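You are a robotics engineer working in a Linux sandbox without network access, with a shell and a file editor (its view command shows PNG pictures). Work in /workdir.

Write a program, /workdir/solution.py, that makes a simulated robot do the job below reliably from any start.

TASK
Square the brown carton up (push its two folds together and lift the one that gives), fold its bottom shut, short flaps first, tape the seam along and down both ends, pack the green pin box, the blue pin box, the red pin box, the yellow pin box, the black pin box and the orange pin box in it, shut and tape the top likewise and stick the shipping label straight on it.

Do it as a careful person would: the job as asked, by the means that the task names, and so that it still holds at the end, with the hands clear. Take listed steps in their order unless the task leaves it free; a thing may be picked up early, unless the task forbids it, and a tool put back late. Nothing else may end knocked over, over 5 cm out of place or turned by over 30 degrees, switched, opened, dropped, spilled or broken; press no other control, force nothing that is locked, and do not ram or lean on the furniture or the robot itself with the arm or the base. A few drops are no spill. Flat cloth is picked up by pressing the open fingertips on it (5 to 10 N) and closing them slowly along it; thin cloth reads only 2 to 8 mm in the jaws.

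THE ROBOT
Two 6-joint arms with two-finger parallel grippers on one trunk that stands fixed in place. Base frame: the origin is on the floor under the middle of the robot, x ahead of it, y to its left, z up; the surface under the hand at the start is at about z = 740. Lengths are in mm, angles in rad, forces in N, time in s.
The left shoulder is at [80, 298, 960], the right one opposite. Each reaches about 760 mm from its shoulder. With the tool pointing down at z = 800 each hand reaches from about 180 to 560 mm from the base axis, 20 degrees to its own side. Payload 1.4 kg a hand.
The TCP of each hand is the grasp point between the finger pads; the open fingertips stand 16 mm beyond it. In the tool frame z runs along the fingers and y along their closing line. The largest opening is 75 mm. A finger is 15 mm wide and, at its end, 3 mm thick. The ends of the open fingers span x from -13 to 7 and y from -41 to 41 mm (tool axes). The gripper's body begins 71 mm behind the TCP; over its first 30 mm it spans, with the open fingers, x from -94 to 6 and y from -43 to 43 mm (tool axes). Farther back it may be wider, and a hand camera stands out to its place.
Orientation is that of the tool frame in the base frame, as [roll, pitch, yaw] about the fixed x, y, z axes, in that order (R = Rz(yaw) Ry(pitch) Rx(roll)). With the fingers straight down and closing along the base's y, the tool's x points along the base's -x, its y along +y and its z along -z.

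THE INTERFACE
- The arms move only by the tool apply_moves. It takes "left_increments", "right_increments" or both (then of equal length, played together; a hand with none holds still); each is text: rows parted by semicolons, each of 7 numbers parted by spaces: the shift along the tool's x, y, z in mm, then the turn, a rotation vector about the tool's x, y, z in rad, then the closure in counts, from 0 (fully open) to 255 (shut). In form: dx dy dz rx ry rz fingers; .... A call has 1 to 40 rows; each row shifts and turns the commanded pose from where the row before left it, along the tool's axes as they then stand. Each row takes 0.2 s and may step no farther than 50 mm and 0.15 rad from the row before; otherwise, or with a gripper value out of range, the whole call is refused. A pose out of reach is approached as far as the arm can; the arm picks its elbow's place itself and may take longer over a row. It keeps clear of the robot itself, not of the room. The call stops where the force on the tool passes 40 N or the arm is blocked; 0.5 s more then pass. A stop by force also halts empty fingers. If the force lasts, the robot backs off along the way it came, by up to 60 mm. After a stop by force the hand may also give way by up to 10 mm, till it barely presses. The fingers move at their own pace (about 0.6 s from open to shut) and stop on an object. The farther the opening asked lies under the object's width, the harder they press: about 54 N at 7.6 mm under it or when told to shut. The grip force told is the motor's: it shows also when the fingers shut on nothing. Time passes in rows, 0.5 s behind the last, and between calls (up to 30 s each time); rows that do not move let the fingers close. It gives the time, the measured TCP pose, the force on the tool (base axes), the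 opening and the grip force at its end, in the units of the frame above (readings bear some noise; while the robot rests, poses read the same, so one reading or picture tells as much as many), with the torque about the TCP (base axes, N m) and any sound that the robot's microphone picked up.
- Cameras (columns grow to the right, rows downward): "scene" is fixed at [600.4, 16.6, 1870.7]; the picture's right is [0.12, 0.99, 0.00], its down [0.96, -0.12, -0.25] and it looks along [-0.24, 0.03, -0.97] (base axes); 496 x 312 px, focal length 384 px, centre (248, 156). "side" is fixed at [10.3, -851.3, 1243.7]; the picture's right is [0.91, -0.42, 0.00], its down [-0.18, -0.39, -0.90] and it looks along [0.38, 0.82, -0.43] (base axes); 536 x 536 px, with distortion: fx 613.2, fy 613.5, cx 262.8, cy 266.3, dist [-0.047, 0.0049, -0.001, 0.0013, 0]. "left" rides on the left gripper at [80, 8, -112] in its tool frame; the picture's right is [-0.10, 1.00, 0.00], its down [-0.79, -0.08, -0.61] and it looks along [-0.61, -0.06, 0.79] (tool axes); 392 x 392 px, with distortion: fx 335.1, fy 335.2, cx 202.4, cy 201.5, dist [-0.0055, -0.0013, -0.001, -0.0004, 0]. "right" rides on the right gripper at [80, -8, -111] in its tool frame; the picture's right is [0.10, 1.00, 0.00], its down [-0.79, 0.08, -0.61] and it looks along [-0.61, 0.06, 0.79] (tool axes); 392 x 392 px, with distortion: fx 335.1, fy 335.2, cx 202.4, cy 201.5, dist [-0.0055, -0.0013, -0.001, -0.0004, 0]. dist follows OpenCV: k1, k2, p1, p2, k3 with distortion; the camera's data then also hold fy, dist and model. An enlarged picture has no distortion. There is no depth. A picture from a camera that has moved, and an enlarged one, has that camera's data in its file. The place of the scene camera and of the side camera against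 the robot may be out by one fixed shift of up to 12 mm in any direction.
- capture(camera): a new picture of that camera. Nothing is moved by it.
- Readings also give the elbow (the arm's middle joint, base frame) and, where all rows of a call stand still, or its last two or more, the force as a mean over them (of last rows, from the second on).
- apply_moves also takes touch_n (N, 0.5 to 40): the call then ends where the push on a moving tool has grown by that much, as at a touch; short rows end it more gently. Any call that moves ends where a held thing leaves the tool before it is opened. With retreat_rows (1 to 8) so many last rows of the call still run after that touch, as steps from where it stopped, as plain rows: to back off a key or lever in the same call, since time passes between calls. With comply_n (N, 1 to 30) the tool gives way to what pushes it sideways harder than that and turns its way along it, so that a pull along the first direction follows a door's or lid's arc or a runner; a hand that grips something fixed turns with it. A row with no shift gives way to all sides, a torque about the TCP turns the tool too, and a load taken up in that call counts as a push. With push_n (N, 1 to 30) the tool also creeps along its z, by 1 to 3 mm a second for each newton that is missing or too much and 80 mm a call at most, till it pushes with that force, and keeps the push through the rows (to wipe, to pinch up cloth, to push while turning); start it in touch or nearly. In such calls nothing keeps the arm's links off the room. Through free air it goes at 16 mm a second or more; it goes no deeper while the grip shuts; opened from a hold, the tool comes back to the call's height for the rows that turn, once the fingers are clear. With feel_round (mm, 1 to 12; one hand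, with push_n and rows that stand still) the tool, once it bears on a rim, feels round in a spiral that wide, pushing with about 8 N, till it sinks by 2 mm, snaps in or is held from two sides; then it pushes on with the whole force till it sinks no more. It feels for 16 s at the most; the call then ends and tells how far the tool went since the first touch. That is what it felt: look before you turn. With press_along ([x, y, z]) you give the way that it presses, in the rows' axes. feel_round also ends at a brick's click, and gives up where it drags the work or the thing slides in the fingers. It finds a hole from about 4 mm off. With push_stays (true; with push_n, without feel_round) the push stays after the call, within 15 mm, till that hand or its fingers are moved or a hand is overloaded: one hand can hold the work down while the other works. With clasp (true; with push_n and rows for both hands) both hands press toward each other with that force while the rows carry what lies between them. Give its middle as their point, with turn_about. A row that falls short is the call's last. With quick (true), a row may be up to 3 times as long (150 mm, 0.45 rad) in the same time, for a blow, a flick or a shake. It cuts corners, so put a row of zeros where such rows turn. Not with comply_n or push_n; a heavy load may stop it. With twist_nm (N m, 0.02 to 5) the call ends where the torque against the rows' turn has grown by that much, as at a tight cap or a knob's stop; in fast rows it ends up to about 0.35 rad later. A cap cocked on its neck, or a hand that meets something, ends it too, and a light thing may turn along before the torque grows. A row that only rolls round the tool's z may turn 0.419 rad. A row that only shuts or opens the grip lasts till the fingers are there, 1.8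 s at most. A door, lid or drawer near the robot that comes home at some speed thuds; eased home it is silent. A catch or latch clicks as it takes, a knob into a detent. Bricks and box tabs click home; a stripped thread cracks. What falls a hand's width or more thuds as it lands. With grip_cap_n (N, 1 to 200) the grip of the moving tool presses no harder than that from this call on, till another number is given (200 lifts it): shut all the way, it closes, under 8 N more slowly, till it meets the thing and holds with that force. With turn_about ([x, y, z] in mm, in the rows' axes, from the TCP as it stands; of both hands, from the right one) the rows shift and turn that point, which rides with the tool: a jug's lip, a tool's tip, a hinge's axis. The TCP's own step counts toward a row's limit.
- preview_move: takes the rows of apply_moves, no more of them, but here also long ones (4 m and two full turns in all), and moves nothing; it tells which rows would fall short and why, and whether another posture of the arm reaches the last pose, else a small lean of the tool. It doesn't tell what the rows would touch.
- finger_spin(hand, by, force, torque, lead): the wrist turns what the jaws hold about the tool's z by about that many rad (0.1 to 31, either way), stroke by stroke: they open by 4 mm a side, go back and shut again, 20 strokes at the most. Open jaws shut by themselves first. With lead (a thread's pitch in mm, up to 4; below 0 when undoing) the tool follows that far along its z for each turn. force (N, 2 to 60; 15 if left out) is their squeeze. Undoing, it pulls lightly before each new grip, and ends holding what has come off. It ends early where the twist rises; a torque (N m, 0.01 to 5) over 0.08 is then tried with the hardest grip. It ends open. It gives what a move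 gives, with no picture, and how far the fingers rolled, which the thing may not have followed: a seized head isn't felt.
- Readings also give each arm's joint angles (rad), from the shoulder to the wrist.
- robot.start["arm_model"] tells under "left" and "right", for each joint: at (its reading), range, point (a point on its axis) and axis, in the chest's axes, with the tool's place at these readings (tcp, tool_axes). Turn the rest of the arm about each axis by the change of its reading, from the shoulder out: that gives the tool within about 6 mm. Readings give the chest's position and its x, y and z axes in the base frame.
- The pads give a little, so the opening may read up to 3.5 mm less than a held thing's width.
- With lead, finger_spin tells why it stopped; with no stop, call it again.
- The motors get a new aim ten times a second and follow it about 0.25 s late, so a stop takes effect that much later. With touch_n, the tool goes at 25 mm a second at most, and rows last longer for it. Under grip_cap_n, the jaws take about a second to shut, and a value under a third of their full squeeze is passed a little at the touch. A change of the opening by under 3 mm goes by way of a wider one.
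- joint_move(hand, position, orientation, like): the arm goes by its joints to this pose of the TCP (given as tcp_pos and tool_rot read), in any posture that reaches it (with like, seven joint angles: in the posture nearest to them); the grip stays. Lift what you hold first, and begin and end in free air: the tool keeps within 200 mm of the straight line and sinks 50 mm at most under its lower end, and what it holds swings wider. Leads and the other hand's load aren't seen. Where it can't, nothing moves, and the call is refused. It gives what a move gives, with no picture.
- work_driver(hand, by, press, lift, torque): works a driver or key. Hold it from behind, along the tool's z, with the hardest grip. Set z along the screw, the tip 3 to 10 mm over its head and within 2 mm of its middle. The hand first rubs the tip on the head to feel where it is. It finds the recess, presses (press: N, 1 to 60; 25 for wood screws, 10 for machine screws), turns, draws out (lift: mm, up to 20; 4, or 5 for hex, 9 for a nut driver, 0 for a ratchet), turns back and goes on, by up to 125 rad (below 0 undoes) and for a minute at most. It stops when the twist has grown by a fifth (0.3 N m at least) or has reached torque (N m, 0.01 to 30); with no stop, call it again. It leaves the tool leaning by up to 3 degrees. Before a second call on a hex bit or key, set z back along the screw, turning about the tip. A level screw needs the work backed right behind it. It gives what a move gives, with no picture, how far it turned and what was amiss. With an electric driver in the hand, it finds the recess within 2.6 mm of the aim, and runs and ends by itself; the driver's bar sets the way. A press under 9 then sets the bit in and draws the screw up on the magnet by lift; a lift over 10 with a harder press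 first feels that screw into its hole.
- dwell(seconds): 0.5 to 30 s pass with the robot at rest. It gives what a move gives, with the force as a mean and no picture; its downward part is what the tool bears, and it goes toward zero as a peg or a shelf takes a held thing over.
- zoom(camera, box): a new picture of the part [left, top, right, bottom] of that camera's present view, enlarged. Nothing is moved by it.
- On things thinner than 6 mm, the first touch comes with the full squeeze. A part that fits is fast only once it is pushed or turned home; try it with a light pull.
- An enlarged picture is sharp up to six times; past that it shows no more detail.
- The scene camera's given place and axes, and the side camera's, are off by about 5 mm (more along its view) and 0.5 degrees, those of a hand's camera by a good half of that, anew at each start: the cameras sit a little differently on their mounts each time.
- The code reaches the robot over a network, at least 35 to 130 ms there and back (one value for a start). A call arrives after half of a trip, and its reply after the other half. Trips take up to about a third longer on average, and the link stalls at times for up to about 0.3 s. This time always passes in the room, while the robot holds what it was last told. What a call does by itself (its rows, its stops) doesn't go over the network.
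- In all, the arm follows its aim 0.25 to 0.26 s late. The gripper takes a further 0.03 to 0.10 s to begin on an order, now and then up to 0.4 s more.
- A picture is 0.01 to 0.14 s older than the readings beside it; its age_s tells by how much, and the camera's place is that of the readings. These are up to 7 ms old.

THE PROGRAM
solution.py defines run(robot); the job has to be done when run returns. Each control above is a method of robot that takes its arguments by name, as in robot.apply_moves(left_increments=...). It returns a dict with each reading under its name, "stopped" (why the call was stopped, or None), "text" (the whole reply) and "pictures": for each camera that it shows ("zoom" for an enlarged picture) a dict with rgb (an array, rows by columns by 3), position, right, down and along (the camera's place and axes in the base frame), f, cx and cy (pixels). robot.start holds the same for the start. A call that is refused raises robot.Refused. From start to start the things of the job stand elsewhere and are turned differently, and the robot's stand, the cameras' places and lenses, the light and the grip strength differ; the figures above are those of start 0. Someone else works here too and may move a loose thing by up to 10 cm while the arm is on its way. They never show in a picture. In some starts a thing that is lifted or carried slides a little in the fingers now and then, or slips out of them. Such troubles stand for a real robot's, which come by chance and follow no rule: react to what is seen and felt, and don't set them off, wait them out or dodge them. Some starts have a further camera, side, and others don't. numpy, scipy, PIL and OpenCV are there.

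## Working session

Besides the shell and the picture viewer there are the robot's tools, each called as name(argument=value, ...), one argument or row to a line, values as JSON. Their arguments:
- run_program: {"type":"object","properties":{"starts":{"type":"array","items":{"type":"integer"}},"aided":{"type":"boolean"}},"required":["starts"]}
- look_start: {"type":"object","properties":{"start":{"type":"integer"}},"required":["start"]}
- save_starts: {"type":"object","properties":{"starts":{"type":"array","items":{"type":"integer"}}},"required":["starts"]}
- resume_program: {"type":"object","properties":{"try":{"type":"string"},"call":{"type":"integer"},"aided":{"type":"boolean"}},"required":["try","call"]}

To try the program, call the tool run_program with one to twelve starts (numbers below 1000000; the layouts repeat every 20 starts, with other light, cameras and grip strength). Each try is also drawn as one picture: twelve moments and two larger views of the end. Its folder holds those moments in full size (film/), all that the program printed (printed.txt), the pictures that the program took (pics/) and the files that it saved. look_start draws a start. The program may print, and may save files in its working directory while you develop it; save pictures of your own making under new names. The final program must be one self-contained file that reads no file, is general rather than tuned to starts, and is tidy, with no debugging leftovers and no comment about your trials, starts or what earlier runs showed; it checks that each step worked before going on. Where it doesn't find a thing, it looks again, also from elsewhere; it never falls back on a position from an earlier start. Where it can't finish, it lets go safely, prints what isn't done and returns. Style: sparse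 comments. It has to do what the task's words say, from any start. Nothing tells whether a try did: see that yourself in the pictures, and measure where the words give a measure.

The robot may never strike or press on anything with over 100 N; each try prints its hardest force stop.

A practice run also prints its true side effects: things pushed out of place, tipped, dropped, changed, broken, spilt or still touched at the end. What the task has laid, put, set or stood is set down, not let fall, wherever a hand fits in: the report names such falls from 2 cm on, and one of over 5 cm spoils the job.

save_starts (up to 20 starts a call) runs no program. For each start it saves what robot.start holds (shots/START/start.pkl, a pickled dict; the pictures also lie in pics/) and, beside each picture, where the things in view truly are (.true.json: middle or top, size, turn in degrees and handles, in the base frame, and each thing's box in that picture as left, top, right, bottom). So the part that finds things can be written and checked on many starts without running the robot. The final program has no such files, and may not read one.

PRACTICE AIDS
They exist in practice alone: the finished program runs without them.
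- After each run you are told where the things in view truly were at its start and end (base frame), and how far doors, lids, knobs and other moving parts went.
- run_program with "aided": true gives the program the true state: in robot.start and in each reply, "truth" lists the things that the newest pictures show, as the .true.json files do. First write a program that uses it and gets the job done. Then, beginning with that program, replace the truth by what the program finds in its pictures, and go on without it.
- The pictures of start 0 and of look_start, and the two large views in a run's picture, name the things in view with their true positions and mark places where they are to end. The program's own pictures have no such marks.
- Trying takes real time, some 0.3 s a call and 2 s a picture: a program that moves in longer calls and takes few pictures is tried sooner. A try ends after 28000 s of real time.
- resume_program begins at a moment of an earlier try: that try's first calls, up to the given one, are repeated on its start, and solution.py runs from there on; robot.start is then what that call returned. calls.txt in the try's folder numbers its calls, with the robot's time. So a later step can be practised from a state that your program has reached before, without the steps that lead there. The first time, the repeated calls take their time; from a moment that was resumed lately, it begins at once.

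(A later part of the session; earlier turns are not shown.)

```bash
cd /workdir && cat src/g_carton.py | head -330
```

```text
# Heights over the table: the long flaps' hinge when the carton stands on its open flaps, and when upright.
HINGE_INVERTED, HINGE_UPRIGHT = 177.0, 99.0


def rim_edges(z):
    return oblong(-82, 82, -112, 112, z)


def tube_edges(angle):
    """The opened carton on its long wall, the short walls at this angle."""
    v, z = -160 * math.cos(rad(angle)), 160 * math.sin(rad(angle)) + 8
    return (oblong(-128, 128, v - 111, v + 111, z) + [(u, u, v - 110, v + 110, z) for u in (-48, 48)]
            + [(-128, 128, 112, 112, 5)] * (angle < 70))


def ajar_edges(hinge):
    """The long flaps lean in by any angle."""
    return rim_edges(hinge) + [(u, u, -110, 110, hinge + 80 * math.cos(a), name) for a in rad(np.arange(0, 60, 3))
                               for name, u in (("far", 82 - 80 * math.sin(a)), ("near", 80 * math.sin(a) - 82))]


SQUARED = tube_edges(80)
INVERTED_OPEN, INVERTED_SHUT = rim_edges(256), rim_edges(HINGE_INVERTED + 3)
CREASED = ([(u, u, -110, 110, 256) for u in (-82, 82)] + [(-80, 80, v, v, 176) for v in (-112, 112)]
           + [(-78, 78, s * v, s * v, z, name) for s, name in ((1, "left"), (-1, "right"))
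              for v, z in ((41, 216), (34, 196), (31, 180), (32, 165), (35, 151))])
ON_ITS_SIDE = oblong(-118, 61, -112, 112, 165) + [(-38, -38, -110, 110, 165)]
UPRIGHT_OPEN, UPRIGHT_SHUT = rim_edges(179), rim_edges(HINGE_UPRIGHT + 3)
# Until its short flaps are folded in, the standing tube may be out of square by this much.
SKEWS = rad(np.arange(-9, 28, 3))


class Carton(Gun):
    """self.carton lies on the table under the carton's middle, y along its length."""

    def set_carton(self, C, edges):
        e = np.array([edge[:5] for edge in edges])
        self.carton = C
        self.blocks["carton"] = [block(C, e[:, 0].min(), e[:, 1].max(), e[:, 2].min(), e[:, 3].max(), 0, e[:, 4].max())]

    def locate(self, *shapes, busy=None, least=0.27):
        """Finds the carton from the edges of its top, first near where it should be; returns the shape that fits best."""
        self.set_carton(self.carton, shapes[0])
        self.park(*(arm for arm in (self.L, self.R) if arm is not busy))
        middle, fits = at(self.carton, 150 * Z), []
        for reach, turn, eye in ((36, 9, None), (120, 36, None), (120, 36, self.R), (120, 36, self.L))[:2 if busy else 4]:
            view = self.view_from(eye, middle, 330) if eye else self.scene_view(middle, 220 + reach)
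            if eye:
                self.park(eye)
            for shape in shapes:
                loose = shape is INVERTED_OPEN
                score, C, skew = fit_carton(view, shape, self.carton, reach, turn, SKEWS if loose else [0])
                fits.append((score - 0.06 * loose, C, skew, shape))
            score, C, skew, shape = max(fits, key=lambda fit: fit[0])
            self.note("locate", shapes.index(shape), [f[0] for f in fits], deg(skew), C, view, shape)
            if score > least + 0.06 * (reach < 100 and not busy):
                self.set_carton(C, shape)
                self.skew = skew
                return shape
        raise Failed("the carton was not found as it should stand")

    def look_for_flat(self, reach):
        self.park(self.L, self.R)
        score, self.carton = find_flat([self.scene_view(at(self.carton, [0, -80, 0]), 270 + reach / 2)], self.carton, reach)
        self.note("flat", score, self.carton)
        self.blocks["carton"] = flat_blocks(self.carton)

    def slide_flat(self):
        """Draws the flat carton, with two fingertips pressed on it, to where both folds are free."""
        for slack in (6, 12, 20):
            self.look_for_flat(110)
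            here, there = self.carton, self.squaring_spot(slack)
            if there is here:
                return

            def pressing(option, F, z=9.0):
                return F @ tip([option[1], -80, z], option[2] * X - Z, -X)

            option, _ = best_of(itertools.product((self.R, self.L), (0, 35), (0.2, 0.5, 0.8)), lambda o, floor: self.ease(
                o[0], [pressing(o, F, z) for F in (here, there) for z in (35, 70)], ("arm",), floor))
            arm = option[0]
            arm.fingers = 0
            self.travel({arm: pressing(option, here, 70)})
            self.move({arm: pressing(option, here, 25)})
            self.settle(arm)
            arm.push(-6 * Z)
            self.move({arm: pressing(option, here)}, step=6, rest=1)
            arm.push(3 * unit(there[:3, 3] - here[:3, 3] + 1e-3 * X) - 6 * Z)
            self.move({arm: pressing(option, there)}, step=6, turn=0.03, rest=2)
            arm.push()
            self.move({arm: [pressing(option, there, z) for z in (9, 70)]}, step=20)
            self.carton = there
        self.look_for_flat(60)

    def square(self):
        angles = (80, 62, 54, 46, 38, 30, 22)
        tubes = [tube_edges(a) for a in angles]
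        self.angle = 0

        def step(attempt):
            if self.angle:
                self.angle = angles[tubes.index(self.locate(*tubes, least=0.18))]
                self.to_left_fold()
            else:
                self.slide_flat()
                self.open_flat(*((38, 27), (44, 29), (33, 29), (38, 31))[attempt % 4])
            self.break_in()
            self.locate(SQUARED, least=0.22)

        self.persist(step, 7)

    def to_left_fold(self):
        L = self.L
        L.fingers = 255
        self.travel({L: self.at_left_fold(135, 70)})
        self.move({L: self.at_left_fold(126, 18)})
        self.settle(L)
        self.move({L: [self.at_left_fold(v, self.low) for v in (124, 114)]}, step=5)

    def at_left_fold(self, v, z, tilt=38):
        return self.carton @ tip([20, v, z], vec(0.1, -math.tan(rad(tilt)), -1), -X)

    def open_flat(self, tilt, force):
        """Pushes the folds together and lifts the right one; the left hand stays at its fold."""
        L, R, F = self.L, self.R, self.carton
        v = F[:3, 1]

        def left(y, z):
            return self.at_left_fold(y, z, tilt)

        def right(y, z):
            return F @ tip([15, y, z], vec(0.3, -0.05, -1), -X)

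        def arc(angle):
            a = rad(angle)
            return right(-110 - 162 * math.cos(a) - 3 * math.sin(a), max(160 * math.sin(a) - 8, 0))

        def squeeze(f, angle=0.0):
            a = rad(0.42 * angle)
            L.push(-v * f * math.cos(a))
            R.push(f * (v * math.cos(a) - Z * math.sin(a)), vec(0, 0, 10))

        L.fingers = R.fingers = 255
        self.travel({L: left(126, 70), R: right(-286, 70)})
        self.move({L: left(126, 18), R: right(-286, 18)})
        self.settle(L, R)
        self.move({L: left(126, -3), R: right(-286, -3)}, step=5, rest=2)
        self.low, lift = L.where(F)[2] - 3, R.where(F)[2] + 3
        self.move({L: [left(y, self.low + up) for y, up in ((126, 9), (116, 5.5), (104, 4.5))],
                   R: [right(y, lift + up) for y, up in ((-286, 2), (-276, 0), (-264, 0))]}, step=5, rest=1)
        ends = L.where(F)[1], R.where(F)[1]
        self.note("met", L.where(F), R.where(F), L.force, R.force)
        need(abs(ends[0] - ends[1] - 381) < 8, "the fingers are not at the carton's folds")
        F = self.carton = shifted(F, (np.mean(ends) + 81) * v)
        for f in (6, 12, 17):
            squeeze(f)
            self.move({L: left(112, self.low), R: right(-272, lift)}, step=3, rest=1)
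            span = np.linalg.norm(L.where(F) - R.where(F))
            need(span > 368, "a finger slipped over the carton's fold")
        self.note("squeezed", self.low, lift, L.where(F), R.where(F), L.force, R.force)
        squeeze(force)
        self.move({L: L.aim, R: [right(-271, lift + 16), right(-270, lift + 30), right(-263, lift + 55)]}, step=3.5)
        self.note("lifted", span - np.linalg.norm(L.where(F) - R.where(F)), L.where(F), R.where(F), L.force, R.force)
        if not self.gave_way(span):
            L.push()
            R.push()
            self.move({L: left(114, self.low), R: right(-274, lift + 8)}, step=8)
            self.move({L: left(128, 8), R: right(-288, lift + 8)})
            raise Failed("the flat carton did not open")
        self.angle = 28
        for angle, f in ((27, 15), (33, 10), (45, 5), (60, 4), (75, 4), (95, 4)):
            squeeze(f, angle)
            self.move({L: L.aim, R: arc(angle)}, step=9)
        self.note("upright", L.where(F), R.where(F))
        shift = L.where(F)[1] - 110
        L.push()
        R.push()
        self.move({L: left(113 + shift, self.low), R: [arc(a) for a in range(90, 19, -10)]}, step=15)
        self.move({R: shifted(R.aim, 25 * (Z - v))})
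        self.set_carton(shifted(F, (shift - 2) * v), tube_edges(30))

    def gave_way(self, span):
        return span - np.linalg.norm(self.L.where(self.carton) - self.R.where(self.carton)) > 4.5

    def break_in(self):
        """Takes the raised fold between the right fingers and bends the creases well past square."""
        L, R, F = self.L, self.R, self.carton
        v, corner, inner = F[:3, 1], vec(0, -22, 2), vec(0, 22, 14)

        def arc(angle, tilt, up=0.0, out=0.0):
            a = rad(angle)
            place = [15, -111 - 160 * math.cos(a) - 3 * math.sin(a) - out, 160 * math.sin(a) + 6 + up]
            return F @ pose(axes(vec(0.2, math.tan(rad(tilt)), -1), -X), place) @ pose(None, -corner)

        R.fingers = counts(44)
        self.travel({R: arc(self.angle, 30, 45, 25)})
        self.settle(R, tolerance=3, tries=1)
        self.move({R: arc(self.angle, 30, -12, 16)}, step=15)
        for angle, up in zip(np.linspace(self.angle, 80, 5), (-12, -7, -3, 0, 0)):
            a, f = rad(0.42 * angle), np.interp(angle, [30, 80], [6, 2])
            L.push(-v * f * math.cos(a))
            R.push(f * (v * math.cos(a) - Z * math.sin(a)), corner)
            self.move({L: self.at_left_fold(112, self.low), R: arc(angle, 30, up)}, step=8)
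        L.push()
        R.push(v - 8 * Z, inner)
        self.move({L: self.at_left_fold(114, self.low), R: arc(86, 22)}, step=4, rest=2)
        self.note("top", L.where(F), R.where(F, corner), R.force)
        self.move({L: [self.at_left_fold(130, 20), self.at_left_fold(175, 90), self.at_left_fold(300, 190, 20)]}, step=25)
        for angle, down in ((100, 8), (115, 6), (130, 3), (140, 1)):
            R.push(v * (angle < 120) - down * Z, inner)
            self.move({R: [arc(angle - less, 22) for less in (10, 5, 0)]}, step=11, rest=2 * (angle == 140))
            self.note("past", angle, R.where(F, corner) - at(inv(F) @ R.aim, corner), R.force)
        bottomed = R.where(F, corner)[2] - at(inv(F) @ R.aim, corner)[2] > 4
        R.push()
        self.move({R: [arc(a, 26, 4) for a in range(140, 69, -10)]}, step=15, rest=1)
        self.move({R: shifted(R.aim, 50 * Z - 40 * v)})
        self.carton = shifted(F, 12 * v)
        need(bottomed, "the carton's fold slipped from the fingers")

    def carry(self, path, rigid):
        """Clasps the end walls between the fingertips, at the first frame of a path, and follows the path.

        Unless rigid, the hands may roll on their tips on the way."""
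        arms, shares = (self.L, self.R), np.linspace(0, 1, len(path))

        def hand(arm, option, M, out=0.0, up=0.0):
            lean, pitch, roll = rad(option)
            R = ry(-pitch) @ axes(arm.side * Y * math.cos(lean) - Z * math.sin(lean), -X) @ rz(roll)
            return shifted(M @ tip([0, -arm.side * (113 + out), 0], R[:, 2], R[:, 0]), up * Z)

        def choose(arm, ends, frames, near):
            def worth(option, floor):
                poses = [hand(arm, option, M, *away) for M in ends for away in ((22,), (36, 30))]
                cost = abs(np.subtract(option, near)) @ [0.005, 0.003 * (not rigid), 0.005]
                return self.ease(arm, poses + [hand(arm, option, M) for M in frames], ("arm", "carton"), floor + cost) - cost

            leans, rolls = ((35, 27, 45, 55, 20), (0,)) if rigid else ((68, 60, 50), (0, -25, 25))
            option, ease = best_of(itertools.product(leans, range(-20, 91, 5), rolls), worth)
            self.note("clasp", option, ease)
            return np.array(option)

        self.L.fingers = self.R.fingers = 255
        if rigid:
            first = last = {arm: choose(arm, [path[0], path[-1]], path, (35, 70, 0)) for arm in arms}
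        else:
            first = {arm: choose(arm, path[:1], path[:1], (60, 35, 0)) for arm in arms}
            last = {arm: choose(arm, path[-1:], path[-1:], first[arm]) for arm in arms}

        def hands(k, *away):
            return {arm: hand(arm, first[arm] + shares[k] * (last[arm] - first[arm]), path[k], *away) for arm in arms}

        def press(k, f):
            for arm in arms:
                arm.push(path[k][:3, 1] * arm.side * f + 0.6 * Z * (rigid and f > 0))

        self.travel(hands(0, 36, 30))
        self.move(hands(0, 22))
        self.settle(*arms)
        press(0, 6)
        self.move(hands(0), step=5, rest=2)
        self.note("clasped", *(arm.where(path[0]) for arm in arms))
        if not self.clasping(path[0]):
            press(0, 0)
            self.move(hands(0, 22), step=7)
            raise Failed("the hands did not meet the carton's ends")
        for k in range(1, len(path)):
            press(k, 6)
            self.move(hands(k), step=14, turn=0.09, rest=2 * (k == len(path) - 1))
            self.note("way", k, *(arm.where(path[k]) for arm in arms), *(path[k][:3, :3].T @ arm.force for arm in arms),
                      *(deg(path[k][:3, :3].T @ rotvec(arm.now[:3, :3] @ arm.aim[:3, :3].T)) for arm in arms))
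        self.note("carried", *(arm.where(path[-1]) for arm in arms))
        press(-1, 0)
        self.move(hands(-1, 22), step=7)
        self.move(hands(-1, 36, 30))

    def clasping(self, M):
        left, right = self.L.where(M)[1], self.R.where(M)[1]
        return abs(left - right - 227) < 13 and abs(left + right) < 24

    def slide_to(self, goal, height):
        self.carry([blend(self.carton, goal, s) @ pose(None, [-15, 0, height]) for s in np.linspace(0, 1, 5)], False)
        self.carton = goal

    def turn_over(self, held_at, clear, rests_at):
        """A quarter turn about the length; the end that faced the robot comes on top. Heights are of the clasp."""
        start, spot = self.carton @ pose(None, held_at), self.middle_spot
        up = level(min(spot[0, 3], 340), spot[1, 3], TABLE + clear)
        end = shifted(spot, rests_at * Z) @ pose(ry(math.pi / 2))
        path = [start, shifted(start, 30 * Z), up] + [up @ pose(ry(rad(a))) for a in (30, 60, 90)]
        self.carry(path + [shifted(end, 18 * Z), end], True)
        self.carton = spot

    def draw_to(self, goal, shape):
        """Slides the open carton over the table by one of its long flaps."""
        def step(attempt):
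            self.locate(shape)
            for k in range(3):
                far, turn = gap_between(self.carton, goal)
                if far < 7 + 3 * k and turn < rad(3 + k):
                    return
                self.draw(goal, shape[0][4])
                self.locate(shape)

        self.persist(step)

    def draw(self, goal, rim):
        L = self.L
        path = [blend(self.carton, goal, s) for s in np.linspace(0, 1, 5)]

        def pinching(option, C, up=0.0):
            u, v, lean = option
            return C @ tip([u, v, rim - 22 + up], rx(-rad(lean)) @ -Z, Y)

        def worth(option, floor):
            poses = [pinching(option, C, up) for C, up in [(path[0], 42), (path[-1], 60)] + [(C, 0) for C in path]]
            cost = option[1] / 400 + 0.4 * (option[0] < 0) + 0.1 * (option[2] > 40)
            return self.ease(L, poses, ("arm", "carton"), floor + cost) - cost

        option, ease = best_of(itertools.product((81.5, -81.5), (0, 40, 80), (35, 20, 50)), worth)
        self.note("clasp", option, ease)
        L.fingers = counts(40)
        self.travel({L: pinching(option, path[0], 42)})
        self.settle(L)
        self.move({L: pinching(option, path[0])}, step=15)
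        self.grip(L, 0)
        self.note("drawing", L.gap)
        need(self.holds(L, 3, 2), "the fingers missed the flap")
        self.move({L: [pinching(option, C) for C in path]}, step=14, turn=0.07, rest=2)
```

```bash
cd /workdir && sed -n '/CHECKPOINT stand_upright/,$p' runs/058_start23/log.txt | cut -c1-260 | head -50; ls runs/058_start23 | head -80 | tr '\n' ' '; ls runs/053_start12 | tr '\n' ' '
```

```text
CHECKPOINT stand_upright call 291 t 506.7
507s #292 locate 0 (0.35) 0.00 <329,-42,740|0.2> from <329,-42,740|0.1> C[413, -41, 790] yaw-90 tilt90
507s #292 clasp (81.50,0,35) 1.00 
516s #296 drawing 2.70 
528s #303 locate 0 (0.40) 0.00 <338,-45,740|38.2> from <330,-45,740|38.1> C[405, 5, 790] yaw-52 tilt90
528s #305 locate 0 (0.40) 0.00 <337,-45,740|38.2> from <338,-45,740|38.2> C[405, 5, 790] yaw-52 tilt90
532s #308 boxseen 0.66 <-2,-0,0|-0.2> 
537s #313 gripped green 43.60 C[405, 5, 790] yaw-52 tilt90 leftW=88
550s #321 put [-1.0 14.2 -15.8] [1.4 -0.8 -0.6] C[405, 5, 791] yaw-52 tilt90 backW=92 rightW=88
554s #324 failed the pin box does not go into its place C[405, 5, 790] yaw-52 tilt90 backW=92 leftW=88 rightW=88 box[347, -21, 936]t27 box[276, 470, 755]t0 box[512, 443, 755]t0 box[420, 339, 755]t0 box[534, 323, 755]t0 box[473, 246, 755]t0
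571s #337 locate 0 (0.40) 0.00 <338,-45,740|38.3> from <337,-45,740|38.2> C[405, 5, 790] yaw-52 tilt90
575s #341 boxseen 0.67 <-2,-1,0|0.3> 
581s #346 gripped green 43.40 C[405, 5, 790] yaw-52 tilt90 leftW=88
593s #354 put [-1.5 17.9 -14.8] [0.4 -0.1 -0.8] C[405, 4, 792] yaw-52 tilt90 backW=92 rightW=88
597s #357 failed the pin box does not go into its place C[405, 5, 790] yaw-52 tilt90 backW=92 leftW=88 rightW=88 box[346, -20, 936]t27 box[276, 470, 755]t0 box[512, 443, 755]t0 box[420, 339, 755]t0 box[534, 323, 755]t0 box[473, 246, 755]t0
614s #369 locate 0 (0.40) 0.00 <338,-45,740|38.2> from <338,-45,740|38.3> C[405, 5, 790] yaw-52 tilt90
618s #373 boxseen 0.68 <-3,-0,0|0.2> 
624s #378 gripped green 43.30 C[405, 5, 790] yaw-52 tilt90 leftW=88
636s #384 put [-1.6 19.6 -13.1] [1.4 -0.4 -0.3] C[406, 4, 793] yaw-52 tilt90 backW=92 rightW=88
639s #387 failed the pin box does not go into its place C[405, 5, 790] yaw-52 tilt90 backW=92 leftW=88 rightW=88 box[345, -20, 936]t27 box[276, 470, 755]t0 box[512, 443, 755]t0 box[420, 339, 755]t0 box[534, 323, 755]t0 box[473, 246, 755]t0
656s #400 locate 0 (0.40) 0.00 <338,-45,740|38.3> from <338,-45,740|38.2> C[405, 5, 790] yaw-52 tilt90
660s #404 boxseen 0.65 <-3,-0,0|0.5> 
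666s #409 gripped green 43.40 C[405, 5, 790] yaw-52 tilt90 leftW=88
679s #417 put [0.0 13.5 -16.4] [-1.1 1.3 -1.4] C[405, 4, 792] yaw-52 tilt90 backW=92 rightW=88
682s #420 failed the pin box does not go into its place C[405, 5, 790] yaw-52 tilt90 backW=92 leftW=88 rightW=88 box[344, -22, 939]t27 box[276, 470, 755]t0 box[512, 443, 755]t0 box[420, 339, 755]t0 box[534, 323, 755]t0 box[473, 246, 755]t0
GAVE UP in pack the pin box does not go into its place
682s #422 failed end C[405, 5, 790] yaw-52 tilt90 backW=92 leftW=88 rightW=88 box[344, -22, 939]t27 box[276, 470, 755]t0 box[512, 443, 755]t0 box[420, 339, 755]t0 box[534, 323, 755]t0 box[473, 246, 755]t0
calls.txt ck_calibrate.pkl ck_clear_work_spot.pkl ck_fold_bottom_shorts.pkl ck_park_gun.pkl ck_seal_bottom.pkl ck_shut170.pkl ck_square.pkl ck_stand_inverted.pkl ck_stand_upright.pkl film film.png h_above_177.pkl h_above_36.pkl h_boxseen_308.pkl h_boxseen_341.pkl h_boxseen_373.pkl h_boxseen_404.pkl log.txt pics printed.txt s01_locate.png s02_ended_side.png s03_failed_side.png s04_failed.png s05_failed_side.png s06_failed.png s07_failed_side.png s08_failed.png s09_failed_side.png s10_failed.png s11_failed_side.png s12_failed.png solution.py v_113.pkl v_125.pkl v_126.pkl v_137.pkl v_138.pkl v_150.pkl v_151.pkl v_172.pkl v_242.pkl v_256.pkl v_272.pkl v_273.pkl v_291.pkl v_292.pkl v_303.pkl v_305.pkl v_337.pkl v_369.pkl v_400.pkl v_96.pkl calls.txt ck_calibrate.pkl ck_clear_work_spot.pkl ck_fold_bottom_shorts.pkl ck_pack.pkl ck_park_gun.pkl ck_ready_label.pkl ck_return_gun.pkl ck_seal_bottom.pkl ck_seal_top.pkl ck_shut156.pkl ck_shut532.pkl ck_square.pkl ck_stand_inverted.pkl ck_stand_upright.pkl ck_stick_label.pkl film film.png h_above_163.pkl h_above_171.pkl h_above_37.pkl h_above_541.pkl h_above_549.pkl h_above_677.pkl h_above_685.pkl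 h_boxseen_306.pkl h_boxseen_332.pkl h_boxseen_353.pkl h_boxseen_373.pkl h_boxseen_395.pkl h_boxseen_419.pkl h_boxseen_438.pkl log.txt pics printed.txt s01_locate.png s02_ended_side.png s03_failed_side.png s04_failed.png s05_failed_side.png s06_failed.png s07_locate.png s08_ended_side.png s09_wiped_side.png solution.py v_110.pkl v_124.pkl v_125.pkl v_138.pkl v_158.pkl v_237.pkl v_251.pkl v_267.pkl v_284.pkl v_285.pkl v_298.pkl v_303.pkl v_329.pkl v_350.pkl v_369.pkl v_390.pkl v_416.pkl v_435.pkl v_456.pkl v_467.pkl v_478.pkl v_518.pkl v_534.pkl v_614.pkl v_631.pkl v_670.pkl v_94.pkl 
```

```bash
cd /workdir && sed -n '330,660p' src/g_carton.py
```

```text
        self.move({L: [pinching(option, C) for C in path]}, step=14, turn=0.07, rest=2)
        self.settle(L, tries=2)
        self.grip(L, 40)
        self.move({L: pinching(option, goal, 60)})
        self.carton = goal

    def tip_up(self):
        """Pinches the near flap of the top wall and tips the open tube onto its far end."""
        C, spot = self.carton, self.standing_spot

        def tilted(angle, up=22.0):
            a, F = rad(angle), blend(C, shifted(spot, 8 * Y), angle / 90)
            F[0, 3] = np.interp(angle, [0, 12, 45, 90], [C[0, 3], max(C[0, 3], 335), max(spot[0, 3], 340), spot[0, 3]])
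            return F @ pose(ry(a), (128 * math.sin(a) + 82 * math.cos(a) + up) * Z) @ pose(None, -82 * Z)

        def pinching(option, F, bend):
            arm, v, yaw, _ = option
            way = rz(arm.side * rad(yaw))
            return F @ pose(ry(rad(bend)), [-48, v - 28, 162]) @ tip([-50, 0, 0], way[:, 0], -arm.side * way[:, 1])

        def way_in(option):
            T = pinching(option, C, option[3])
            return [shifted(T @ pose(None, -back * Z), up * Z) for back, up in ((50, 15), (34, -7), (0, -7), (0, 0))]

        def way_up(option):
            return [pinching(option, tilted(*t), 6) for t in (
                (option[3] - 4, 12), (35,), (50,), (65,), (80,), (90,), (90, 2))]

        def worth(option, floor):
            arm, cost, poses = option[0], option[3] / 60 + abs(option[1]) / 600, way_in(option)
            ease = min(0.8, outside(placed(poses[2], HULL[HULL[:, 2] < -50]), self.blocks["carton"]) / 10)
            if ease > floor + cost:
                ease = min(ease, self.ease(arm, poses + way_up(option), ("arm", "carton"), floor + cost))
            return ease - cost

        self.L.fingers = self.R.fingers = 0
        option, ease = best_of(itertools.product(
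            (self.R, self.L), (0, 30, -30, 60, -60), (30, 45, 20), (20, 25, 30, 35)), worth)
        arm, poses = option[0], way_in(option)
        self.note("clasp", arm.name, option[1:], ease)
        self.travel({arm: poses[0]})
        self.settle(arm)
        self.move({arm: poses[1:]}, step=12)
        self.grip(arm, 0)
        self.note("drawing", arm.gap)
        need(self.holds(arm, 3, 2), "the fingers missed the flap")
        arm.push(Z)
        for k, T in enumerate(way_up(option)):
            self.move({arm: T}, step=14, turn=0.07)
            self.note("way", k, arm.gap, at(inv(T), arm.now[:3, 3]), arm.force)
        arm.push()
        self.move({arm: pinching(option, tilted(90, 0), 0)}, rest=2)
        self.note("carried", arm.gap)
        need(self.holds(arm, 3, 2), "the flap slipped from the fingers")
        self.grip(arm, 40)
        self.move({arm: shifted(arm.aim @ pose(None, -40 * Z), 30 * Z)})
        self.set_carton(spot, INVERTED_OPEN)

    def true_up(self):
        """Pinches both long flaps of the standing tube and slides its walls square."""
        arms, shares = (self.L, self.R), np.linspace(0, 1, 5)
        path = [(blend(self.carton, self.standing_spot, s), (1 - 1.05 * s) * self.skew) for s in shares]

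        def pinching(arm, option, k, up=0.0):
            (u, (v, lean), pitch), (C, skew) = option, path[k]
            way = ry(-rad(pitch)) @ rx(arm.side * rad(lean))
            return C @ tip(at(skewed(skew), [u, -arm.side * v, 234 + up]), way @ -Z, way @ Y * -arm.side)

        def choose(arm, u):
            def worth(option, floor):
                cost = abs(option[1][1] - 35) / 200 + option[2] / 40
                poses = [pinching(arm, option, *place) for place in ((0, 40), (0,), (-1,), (-1, 45))]
                return self.ease(arm, poses, ("arm", "carton"), floor + cost) - cost

            return best_of(itertools.product([u], ((70, 35), (85, 20), (55, 50), (35, 60)), (0, 7, 14)), worth)

        def hands(k, up=0.0):
            return {arm: pinching(arm, chosen[arm][0], k, up) for arm in arms}

        chosen, ease = best_of([{arm: choose(arm, arm.side * u) for arm in arms} for u in (81.5, -81.5)],
                               lambda pair, _: min(worth for _, worth in pair.values()))
        self.note("clasp", list(chosen.values()), ease)
        self.L.fingers = self.R.fingers = counts(44)
        self.travel(hands(0, 40))
        self.settle(*arms)
        self.move(hands(0), step=15)
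        self.grip(arms, 0)
        self.note("drawing", self.L.gap, self.R.gap)
        need(all(self.holds(arm, 3, 2) for arm in arms), "the fingers missed a long flap")
        self.move({arm: [hands(k)[arm] for k in range(len(path))] for arm in arms}, step=8, turn=0.05, rest=2)
        self.settle(*arms, tries=2)
        self.grip(arms, 44)
        self.move(hands(-1, 45))
        self.set_carton(self.standing_spot, INVERTED_OPEN)

    def stand_inverted(self):
        def step(attempt):
            if not attempt or self.locate(SQUARED, INVERTED_OPEN) is SQUARED:
                self.tip_up()
                self.locate(INVERTED_OPEN)

        self.persist(step)

    def stand_upright(self):
        """From where it stands on its open flaps, by two quarter turns."""
        def to_middle(_):
            self.locate(INVERTED_SHUT)
            self.slide_to(self.middle_spot, 150)

        def first_turn(attempt):
            if self.locate(INVERTED_SHUT, *[ON_ITS_SIDE][:attempt]) is INVERTED_SHUT:
                self.turn_over(118 * Z, 170, 81)
                self.locate(ON_ITS_SIDE)

        def second_turn(attempt):
            if not attempt or self.locate(ON_ITS_SIDE, UPRIGHT_OPEN) is ON_ITS_SIDE:
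                self.turn_over(vec(-12, 0, 83), 145, 71)
                self.locate(UPRIGHT_OPEN)

        for step in (to_middle, first_turn, second_turn):
            self.persist(step)

    def fold_bottom_shorts(self):
        def step(attempt):
            if attempt:
                self.locate(INVERTED_OPEN, CREASED)
            for _ in range(3):
                if abs(self.skew) > rad(3.5) or gap_between(self.carton, self.standing_spot)[0] > 40:
                    self.true_up()
                    self.locate(INVERTED_OPEN)
            self.crease_shorts()
            need(self.locate(CREASED, INVERTED_OPEN) is CREASED, "the short flaps do not stay down")

        self.persist(step)

    def crease_shorts(self):
        """Folds both short flaps right in and pinches their creases, so that they stay down."""
        arms = self.L, self.R
        M = shifted(self.carton, (HINGE_INVERTED - 4) * Z)

        def hand(arm, pitch, y, z, opening=75):
            """y and z: the inner fingertip."""
            return M @ tip([0.9 * pitch - 40, -arm.side * (y + opening / 2), z], ry(-rad(pitch)) @ -Z, -X)

        pitches = {arm: best_of((8, 14, 20), lambda p, _: self.ease(
            arm, [hand(arm, p, y, z) for y, z in ((145, 62), (46, 35), (46, -25))], ("arm", "carton")))[0] for arm in arms}

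        def hands(*places):
            return {arm: [hand(arm, pitches[arm], *p) for p in places] for arm in arms}

        self.L.fingers = self.R.fingers = 0
        self.travel({arm: p[0] for arm, p in hands((145, 62)).items()})
        self.settle(*arms)
        self.move(hands((122, 62)), step=12)
        for a, b in ((0, 40), (40, 80)):
            for arm in arms:
                arm.push(M[:3, :3] @ rx(-arm.side * rad(b - 20)) @ (3 * arm.side * Y))
            self.move(hands(*[(110 + 7 * math.cos(t) - 62 * math.sin(t), 62 * math.cos(t) + 3 * math.sin(t))
                              for t in rad(np.linspace(a, b, 4))]), step=8)
            self.note("shorts", b)
        for arm in arms:
            arm.push(-3 * Z)
        self.move(hands((46, 3), (48, -25), (58, -26)), step=10, rest=2)
        self.grip(arms, 8)
        self.hold(*arms)
        self.note("creased", self.L.gap, self.R.gap)
        self.grip(arms, 75)
        for arm in arms:
            arm.push()
        self.move(hands((48, -25), (46, 30), (145, 45)))

    def on_far_flap(self, hinge, angle, lean, opening, radius, out, v, along=None):
        """The left hand, its outer finger on the far long flap; lean is the hand's own angle about the hinge."""
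        flap, hand = ry(-rad(angle)), ry(-rad(lean))
        place = vec(80, v, hinge) + flap @ vec(3 + out, 0, radius) - opening / 2 * hand[:, 0]
        return self.carton @ tip(place, -hand[:, 2] - (along or np.interp(v, [40, 85], [0.7, 0.45])) * Y, Y)

    def near_flap_hand(self, hinge, v):
        """Gives poses of the right hand on the near long flap, leaning so that it clears that flap and the robot."""
        R = self.R

        def hand(option, angle, radius, out=0.0, back=100):
            lean, along, roll = option
            place = vec(-80, v - back, hinge) + ry(rad(angle)) @ vec(-6 - out, 0, radius)
            way = vec(math.tan(rad(lean - angle / 9)), along, -1)
            return self.carton @ tip(place, way, -X) @ pose(rz(rad(roll)))

        def worth(option, floor):
            cost = abs(np.subtract(option, (55, 0.7, 0))) @ [0.004, 0.2, 0.002]
            poses = [hand(option, *p) for p in (
                (0, -8, 20, 45), (0, -15, 0, 45), (0, 20, 10, 70), (0, 66, 10, 95), (45, 63), (90, 60))]
            ease = self.ease(R, poses, ("arm", "carton"), floor + cost)
            if ease > floor + cost:
                flap = [block(self.carton, -83, -80, -110, 110, hinge, hinge + 80)]
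                balls = R.balls(R.ik(poses[1]))
                ease = min(ease, 0.5 + outside(balls[15:22], flap) / 10, between(balls, self.L.balls()) / 30)
            return ease - cost

        option, ease = best_of(itertools.product((55, 47, 40, 33), (0.7, 0.35, 1.1, 1.6), (0, -45, 45, -90, 90)), worth)
        self.note("clasp", option, ease)
        return lambda *place: hand(option, *place)

    def fold_far_flap(self, hinge, v, along):
        """Bends the far long flap in a pinch, which pushes the carton nowhere."""
        L = self.L
        L.fingers = counts(40)
        self.travel({L: self.on_far_flap(hinge, 0, 0, 3, 105, 0, v, along)})
        self.settle(L)
        self.move({L: self.on_far_flap(hinge, 0, 0, 3, 60, 0, v, along)}, step=15)
        self.grip(L, 0)
        self.note("pinch", L.gap)
        need(self.holds(L, 3, 2), "the fingers missed the far flap")
        L.push(-5 * Z)
        self.move({L: [self.on_far_flap(hinge, a, a, 3, 60, 0, v, along) for a in (10, 20, 30, 40, 58)]}, turn=0.09, rest=2)
        self.bent = 1
        self.note("far55")

    def shut_bottom(self):
        self.fold_far_flap(HINGE_INVERTED, 40, 0.7)
        self.shut_longs(HINGE_INVERTED, 40)

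    def shut_top(self):
        """The right fingers hold both short flaps down until the far long flap lies over them."""
        L, R, C = self.L, self.R, self.carton

        def on_short(arm, angle, radius, out=0.0, y=None):
            place = vec(-32 * arm.side, -110 * arm.side, HINGE_UPRIGHT - 4) + rx(-arm.side * rad(angle)) @ vec(
                0, -arm.side * (6 + out), radius)
            if arm is L:
                return C @ tip(place, vec(0, -1.2, -1), Y)
            return C @ tip([place[0], place[1] if y is None else y, place[2] - 3 * (angle >= 90)], vec(0.42, 0, -1), -X)

        def arcs(*angles, out=0.0):
            return {L: [on_short(L, a * 1.1, 58 - a / 12, out) for a in angles], R: [on_short(R, a, 68, out) for a in angles]}

        L.fingers = R.fingers = 255
        self.travel({arm: p[0] for arm, p in arcs(0, out=28).items()})
        self.settle(L, R)
        self.move(arcs(0, out=4), step=12)
        for a, b in ((0, 45), (45, 90)):
            for arm in (L, R):
                arm.push(C[:3, :3] @ rx(-arm.side * rad(b - 20)) @ (3 * arm.side * Y))
            self.move(arcs(*np.linspace(a, b, 4)), step=8)
        self.note("shorts", L.where(C), R.where(C))
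        for opening in (25, 50, 75):
            R.fingers = counts(opening)
            R.push(-3 * Z)
            self.move({R: on_short(R, 90, 68, 0, -42 + 0.56 * opening)}, step=7)
        self.settle(R, tolerance=3, tries=1)
        self.note("across", L.where(C), R.where(C))
        R.push(-6 * Z)
        L.push()
        self.move({L: [on_short(L, 90, 50, 12), shifted(on_short(L, 90, 30, 60), 30 * C[:3, 1])], R: R.aim})
        self.note("held", R.where(C))
        self.fold_far_flap(HINGE_UPRIGHT, 85, 1.1)
        R.push()
        self.move({R: [shifted(R.aim, C[:3, :3] @ vec(*d)) for d in ((-10, 0, 22), (-22, -50, 70), (-40, -90, 100))]})
        self.shut_longs(HINGE_UPRIGHT, 85)

    def shut_longs(self, hinge, v):
        """The far flap is bent already; the left hand ends holding both long flaps down."""
        L, R, C = self.L, self.R, self.carton[:3, :3]

        def far(angle, lean, opening, radius=60, out=0.0):
            return self.on_far_flap(hinge, angle, lean, opening, radius, out, v,
                                    np.interp(lean, [10, 58], [0.45, 1.1]) if v > 60 else 0.7)

        pinched = L.fingers == 255 and L.loads
        if not pinched:
            L.fingers = 255
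            self.travel({L: far(15, 10, 0, 66, 20)})
        near, R.fingers = self.near_flap_hand(hinge, v), 255
        self.travel({R: near(0, -8, 20, 45)})
        self.move({R: near(0, -15, -1, 45)}, step=8, rest=2)
        L.push(C @ vec(-2.5, 0, -7) * (1 if pinched else 0.5))
        R.push(C @ vec(2.5, 0, 0))
        if pinched:
            L.fingers = counts(36)
            self.move({L: [far(60, 52, 18), far(63, 40, 36), far(70, 25, 36)], R: R.aim}, turn=0.12, step=10, rest=1)
            L.fingers = counts(58)
        else:
            self.move({L: [far(a, 10, 0, 64, 3) for a in (15, 35, 55, 70)], R: R.aim}, step=10, rest=1)
        opening = 58 if pinched else 0
        L.push(-9 * Z)
        R.push()
        self.move({L: [far(80, 10, opening), far(90, -5, opening)], R: R.aim}, turn=0.12, step=10, rest=1)
        self.note("far80", L.where(self.carton))
        need(self.lies_at(L, hinge + 8, 13), "the far flap did not go down")
        L.fingers = 255
        L.push(-15 * Z)
        self.move({L: [far(90, -10, opening / 2, 56, 3), far(90, -15, 0, 54, 3)], R: R.aim}, turn=0.12, step=10, rest=3)
        self.note("far90", L.where(self.carton))
        need(self.lies_at(L, hinge + 4), "the far flap does not lie flat")
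        self.move({R: [near(0, 20, 10, 70), near(0, 66, 10, 95)]})
        for a, b, f in ((0, 30, 4), (30, 60, 5), (60, 90, 9)):
            force = ry(rad(b)) @ X * f
            R.push(C @ force)
            L.push(C @ vec(-0.7 * force[0], 0, -15))
            self.move({R: [near(t, 66 - t / 15) for t in np.linspace(a, b, 4)], L: L.aim}, step=8, rest=2)
        self.note("near90", L.where(self.carton), R.where(self.carton))
        need(self.lies_at(R, hinge + 2, 10), "the near flap does not lie flat")
        self.bent = 2
        L.fingers = counts(50)
        self.move({L: [far(90, lean, opening, 54, 3) for lean, opening in ((-14, 25), (-8, 50), (0, 50))]}, step=8, rest=2)
        R.push()
        self.move({R: shifted(R.aim, C @ vec(-70, -15, 35))})

    def press_longs(self, hinge):
        """Presses long flaps down that have been shut before."""
        L = self.L
        L.fingers = 0
        self.travel({L: self.on_far_flap(hinge, 90, 0, 75, 42.5, 75, 50)})
        self.settle(L)
        for f in (0, 6, 12, 17):
            L.push(-f * Z)
            self.move({L: self.on_far_flap(hinge, 90, 0, 75, 42.5, 0, 50)}, step=8, rest=1)
        self.note("pressed down", L.where(self.carton))
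        need(self.lies_at(L, hinge + 4), "the long flaps do not lie flat")

    def check_shut(self, hinge):
        self.note("shut", self.L.where(self.carton))
        need(self.lies_at(self.L, hinge + 4), "the long flaps do not lie flat")
        self.locate(rim_edges(hinge + 3) + [(0, 0, -110, 110, hinge + 3)], busy=self.L, least=0.2)

    def lies_at(self, arm, height, tolerance=8.0):
        return abs(arm.where(self.carton)[2] - height) < tolerance
```

```bash
cd /workdir && for s in 12 15 17 18 7; do echo == $s; grep -E " put |restage|gripped" runs/053_start$s/log.txt | cut -c1-100; done; ls runs/053_start*/ck_stand_upright.pkl; ls bak bak/*; grep -n "ENTRY\|^FAR\|^NEAR\|^UPPER" bak/*/i_pack.py
```

```text
== 12
547s #310 gripped green 43.60 C[395, -4, 790] yaw-53 tilt90
558s #316 put [-1.2 2.6 -9.5] [2.1 -2.8 4.4] C[395, -4, 790] yaw-53 tilt90
593s #336 gripped blue 43.40 C[398, -2, 790] yaw-51 tilt90
610s #344 put [-0.7 1.6 -2.6] [-0.5 0.4 1.9] C[403, -4, 790] yaw-53 tilt90
630s #357 gripped red 43.70 C[404, -3, 790] yaw-52 tilt90
642s #363 put [2.4 -2.2 -5.8] [-1.1 1.6 -0.2] C[404, -4, 790] yaw-52 tilt90
664s #378 gripped yellow 43.20 C[403, -6, 790] yaw-52 tilt90
679s #384 put [0.8 4.2 -6.0] [2.1 -1.8 1.7] C[403, -6, 790] yaw-52 tilt90
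702s #400 gripped black 43.60 C[402, -6, 790] yaw-52 tilt90
739s #424 gripped black 43.00 C[402, -6, 790] yaw-52 tilt90
748s #429 put [-0.8 3.0 -2.3] [1.0 -2.5 0.9] C[402, -6, 790] yaw-52 tilt90
769s #443 gripped orange 43.80 C[403, -5, 790] yaw-51 tilt90
784s #451 put [0.2 4.0 -2.5] [2.7 -2.5 0.8] C[403, -5, 790] yaw-51 tilt90
== 15
78s #51 clasp restage red 1.00 1.00 
90s #61 gripped red 43.50 C[321, -110, 742] yaw-84 tilt0 gun[255, -542, 769] yaw35 tilt0
617s #371 gripped green 43.60 C[398, 0, 790] yaw-54 tilt90 gun[273, -536, 769] yaw35 tilt0
628s #377 put [-1.2 2.9 -7.4] [1.9 -3.1 4.3] C[398, 0, 790] yaw-54 tilt90
669s #412 gripped blue 43.50 C[399, 0, 790] yaw-53 tilt90 gun[273, -536, 769] yaw35 tilt0
678s #417 put [-0.9 1.9 -7.4] [1.2 -1.7 1.7] C[399, 0, 790] yaw-53 tilt90
700s #433 gripped red 43.50 C[399, -2, 790] yaw-53 tilt90
713s #441 put [-1.8 2.5 -1.8] [-0.9 1.0 0.1] C[407, -7, 790] yaw-55 tilt90
723s #446 clasp restage yellow 1.00 1.00 
732s #453 gripped yellow 43.30 C[408, -6, 790] yaw-55 tilt90
756s #473 gripped yellow 43.50 C[408, -6, 790] yaw-55 tilt90
768s #481 put [-0.0 4.3 -24.1] [-3.0 3.3 6.7] C[408, -7, 790] yaw-55 tilt90 rtf=-9
800s #508 gripped yellow 43.40 C[408, -7, 790] yaw-55 tilt90
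811s #513 put [-0.1 -7.5 -3.5] [-1.3 1.0 2.6] C[409, -8, 790] yaw-55 tilt90
821s #518 clasp restage black 1.00 1.00 
834s #526 gripped black 33.20 C[409, -9, 790] yaw-55 tilt90 gun[273, -536, 769] yaw35 tilt0
844s #534 clasp restage black 1.00 1.00 
857s #543 gripped black 43.30 C[409, -9, 790] yaw-55 tilt90 gun[273, -536, 769] yaw35 tilt0
882s #564 gripped black 43.50 C[409, -9, 790] yaw-55 tilt90
894s #572 put [-3.1 4.1 -6.4] [2.4 -4.2 3.2] C[409, -9, 790] yaw-55 tilt90
918s #588 gripped orange 43.90 C[409, -9, 790] yaw-55 tilt90 gun[273, -536, 769] yaw35 tilt0
927s #592 put [0.7 4.5 -3.1] [1.1 -2.9 3.1] C[409, -9, 790] yaw-55 tilt90
== 17
520s #305 gripped green 43.90 C[468, 125, 790] yaw-34 tilt90
534s #312 put [-1.3 -1.0 -1.6] [0.0 -0.3 2.1] C[471, 124, 790] yaw-34 tilt90
554s #326 gripped blue 43.70 C[473, 127, 790] yaw-34 tilt90
565s #331 put [1.8 1.4 -3.1] [-1.3 0.4 -0.7] C[477, 125, 790] yaw-34 tilt90
575s #336 clasp restage red 1.00 1.00 
586s #344 gripped red 43.40 C[476, 124, 790] yaw-34 tilt90
609s #364 gripped red 43.60 C[476, 124, 790] yaw-34 tilt90
621s #372 put [-1.3 5.9 -5.0] [-0.6 0.7 -0.2] C[476, 124, 790] yaw-34 tilt90
630s #377 clasp restage yellow 1.00 1.00 
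640s #385 gripped yellow 43.50 C[479, 128, 790] yaw-34 tilt90 gun[380, -391, 769] yaw45 tilt0
661s #403 gripped yellow 43.40 C[479, 128, 790] yaw-34 tilt90 gun[380, -391, 769] yaw45 tilt0
673s #410 put [0.1 3.8 -3.7] [0.7 0.4 -0.7] C[479, 128, 790] yaw-34 tilt90
683s #415 clasp restage black 1.00 1.00 
699s #425 gripped black 44.60 C[479, 128, 790] yaw-34 tilt90
726s #449 gripped black 43.70 C[479, 128, 790] yaw-34 tilt90 gun[380, -391, 769] yaw45 tilt0
738s #457 put [-1.6 1.2 -0.9] [0.3 -1.4 1.0] C[479, 128, 790] yaw-34 tilt90
746s #462 clasp restage orange 1.00 1.00 
760s #472 gripped orange 43.70 C[480, 130, 790] yaw-34 tilt90
781s #490 gripped orange 43.60 C[480, 130, 790] yaw-34 tilt90 gun[380, -391, 769] yaw45 tilt0
793s #498 put [0.2 3.4 -0.3] [0.3 -0.6 -1.6] C[480, 130, 790] yaw-34 tilt90
== 18
86s #52 clasp restage red 1.00 0.62 
100s #62 gripped red 43.40 C[333, -2, 742] yaw-82 tilt0 backW=178
542s #313 gripped green 43.30 C[430, 38, 790] yaw-46 tilt90 lbf=94
557s #321 put [-5.4 1.7 0.7] [-1.1 -0.2 -1.2] C[437, 35, 790] yaw-47 tilt90
581s #334 gripped blue 43.60 C[439, 37, 790] yaw-46 tilt90
596s #342 put [2.0 1.2 -1.1] [-0.4 0.9 -0.8] C[442, 34, 790] yaw-45 tilt90
618s #357 gripped red 43.40 C[442, 33, 790] yaw-45 tilt90
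632s #365 put [-0.5 7.8 -30.1] [1.7 -1.3 10.4] C[442, 33, 790] yaw-45 tilt90
665s #391 gripped red 43.30 C[442, 33, 790] yaw-45 tilt90
677s #397 put [0.6 7.1 -29.7] [1.8 -1.7 10.6] C[442, 33, 790] yaw-45 tilt90
711s #424 gripped red 43.70 C[442, 33, 790] yaw-45 tilt90
723s #430 put [0.3 0.5 -4.3] [1.6 -1.1 0.5] C[442, 33, 790] yaw-45 tilt90
733s #435 clasp restage yellow 1.00 1.00 
747s #445 gripped yellow 43.60 C[443, 34, 790] yaw-45 tilt90
771s #463 gripped yellow 43.50 C[443, 34, 790] yaw-45 tilt90
785s #471 put [3.2 2.2 -4.1] [1.3 -2.7 1.8] C[443, 34, 790] yaw-45 tilt90
810s #487 gripped black 43.50 C[442, 33, 790] yaw-45 tilt90
822s #495 put [0.3 -3.5 -0.4] [-0.6 0.8 2.3] C[442, 33, 790] yaw-45 tilt90
846s #511 gripped orange 43.50 C[442, 34, 790] yaw-44 tilt90
859s #519 put [0.8 3.4 3.9] [4.2 -3.8 0.0] C[442, 34, 790] yaw-44 tilt90
== 7
83s #52 clasp restage red 1.00 1.00 
95s #61 gripped red 43.90 C[379, -47, 742] yaw-93 tilt0
518s #300 clasp restage green 1.00 0.90 
533s #310 gripped green 44.00 C[406, -12, 790] yaw-53 tilt90
560s #329 gripped green 43.70 C[406, -12, 790] yaw-53 tilt90
576s #336 put [-2.8 2.8 -2.7] [0.0 -0.5 -0.4] C[412, -15, 790] yaw-54 tilt90
600s #350 gripped blue 43.50 C[413, -14, 790] yaw-53 tilt90
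611s #356 put [0.6 4.6 -6.0] [0.7 -1.6 1.0] C[413, -14, 790] yaw-53 tilt90
635s #370 gripped red 43.50 C[415, -13, 790] yaw-53 tilt90
649s #378 put [-0.9 11.0 -4.3] [2.0 -0.3 -1.3] C[415, -13, 790] yaw-53 tilt90
687s #405 gripped red 43.30 C[415, -13, 790] yaw-53 tilt90
701s #413 put [1.5 8.0 -4.9] [2.2 -2.2 0.1] C[415, -13, 790] yaw-53 tilt90
722s #427 gripped yellow 43.40 C[415, -13, 790] yaw-53 tilt90
739s #435 put [-0.9 -12.2 -27.3] [-2.6 3.9 11.0] C[415, -13, 790] yaw-53 tilt90
775s #461 gripped yellow 43.40 C[415, -13, 790] yaw-53 tilt90
792s #469 put [1.2 -10.5 -28.0] [-1.9 2.9 9.6] C[415, -13, 790] yaw-53 tilt90
828s #495 gripped yellow 43.40 C[415, -13, 790] yaw-53 tilt90
843s #502 put [0.8 -12.2 -27.9] [0.3 0.1 1.2] C[415, -13, 790] yaw-53 tilt90
879s #530 gripped yellow 43.30 C[415, -13, 790] yaw-53 tilt90
895s #537 put [1.4 -11.7 -28.2] [-2.3 4.0 9.7] C[415, -13, 790] yaw-53 tilt90
runs/053_start12/ck_stand_upright.pkl
runs/053_start15/ck_stand_upright.pkl
runs/053_start17/ck_stand_upright.pkl
runs/053_start18/ck_stand_upright.pkl
runs/053_start7/ck_stand_upright.pkl
bak:
src_0400
src_0420

bak/src_0400:
a_kin.py
b_motion.py
c_vision.py
d_find.py
e_sight.py
f_gun.py
g_carton.py
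h_tape.py
i_pack.py
j_label.py
z_run.py

bak/src_0420:
a_kin.py
b_motion.py
c_vision.py
d_find.py
e_sight.py
f_gun.py
g_carton.py
h_tape.py
i_pack.py
j_label.py
z_run.py
bak/src_0400/i_pack.py:6:ENTRY = [(-5, 213, 20), (5, 125, 5), (6, 80, 0)]
bak/src_0400/i_pack.py:8:FAR = (18, -24), [(-13, 62, 0), (-24, 48, 8), (-39, 32, 18), (-41, 18, 18)]
bak/src_0400/i_pack.py:9:NEAR = (-8, 26), [(10, 58, -8), (11, 17, -8)]
bak/src_0400/i_pack.py:10:UPPER = (0, 0), [(-12, 62, 0), (-9, 48, 0)]
bak/src_0400/i_pack.py:11:UPPER_FAR = (18, 24), [(-13, 66, 0), (-25, 60, 8), (-39, 57, 18), (-40, 48, 18)]
bak/src_0400/i_pack.py:124:                                 ry(-across / 600) @ rx(-rad(lean)) @ -Z, Y) for v, z, lean in ENTRY + stations]
bak/src_0420/i_pack.py:6:ENTRY = [(-5, 213, 20), (5, 125, 5), (6, 80, 0)]
bak/src_0420/i_pack.py:8:FAR = (18, -24), [(-13, 62, 0), (-24, 48, 8), (-39, 32, 18), (-41, 18, 18)]
bak/src_0420/i_pack.py:9:NEAR = (-8, 26), [(10, 58, -8), (11, 17, -8)]
bak/src_0420/i_pack.py:10:UPPER = (0, 0), [(-12, 62, 0), (-9, 48, 0)]
bak/src_0420/i_pack.py:11:UPPER_FAR = (18, 24), [(-13, 66, 0), (-25, 60, 8), (-39, 57, 18), (-40, 48, 18)]
bak/src_0420/i_pack.py:124:                                 ry(-across / 600) @ rx(-rad(lean)) @ -Z, Y) for v, z, lean in ENTRY + stations]
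```

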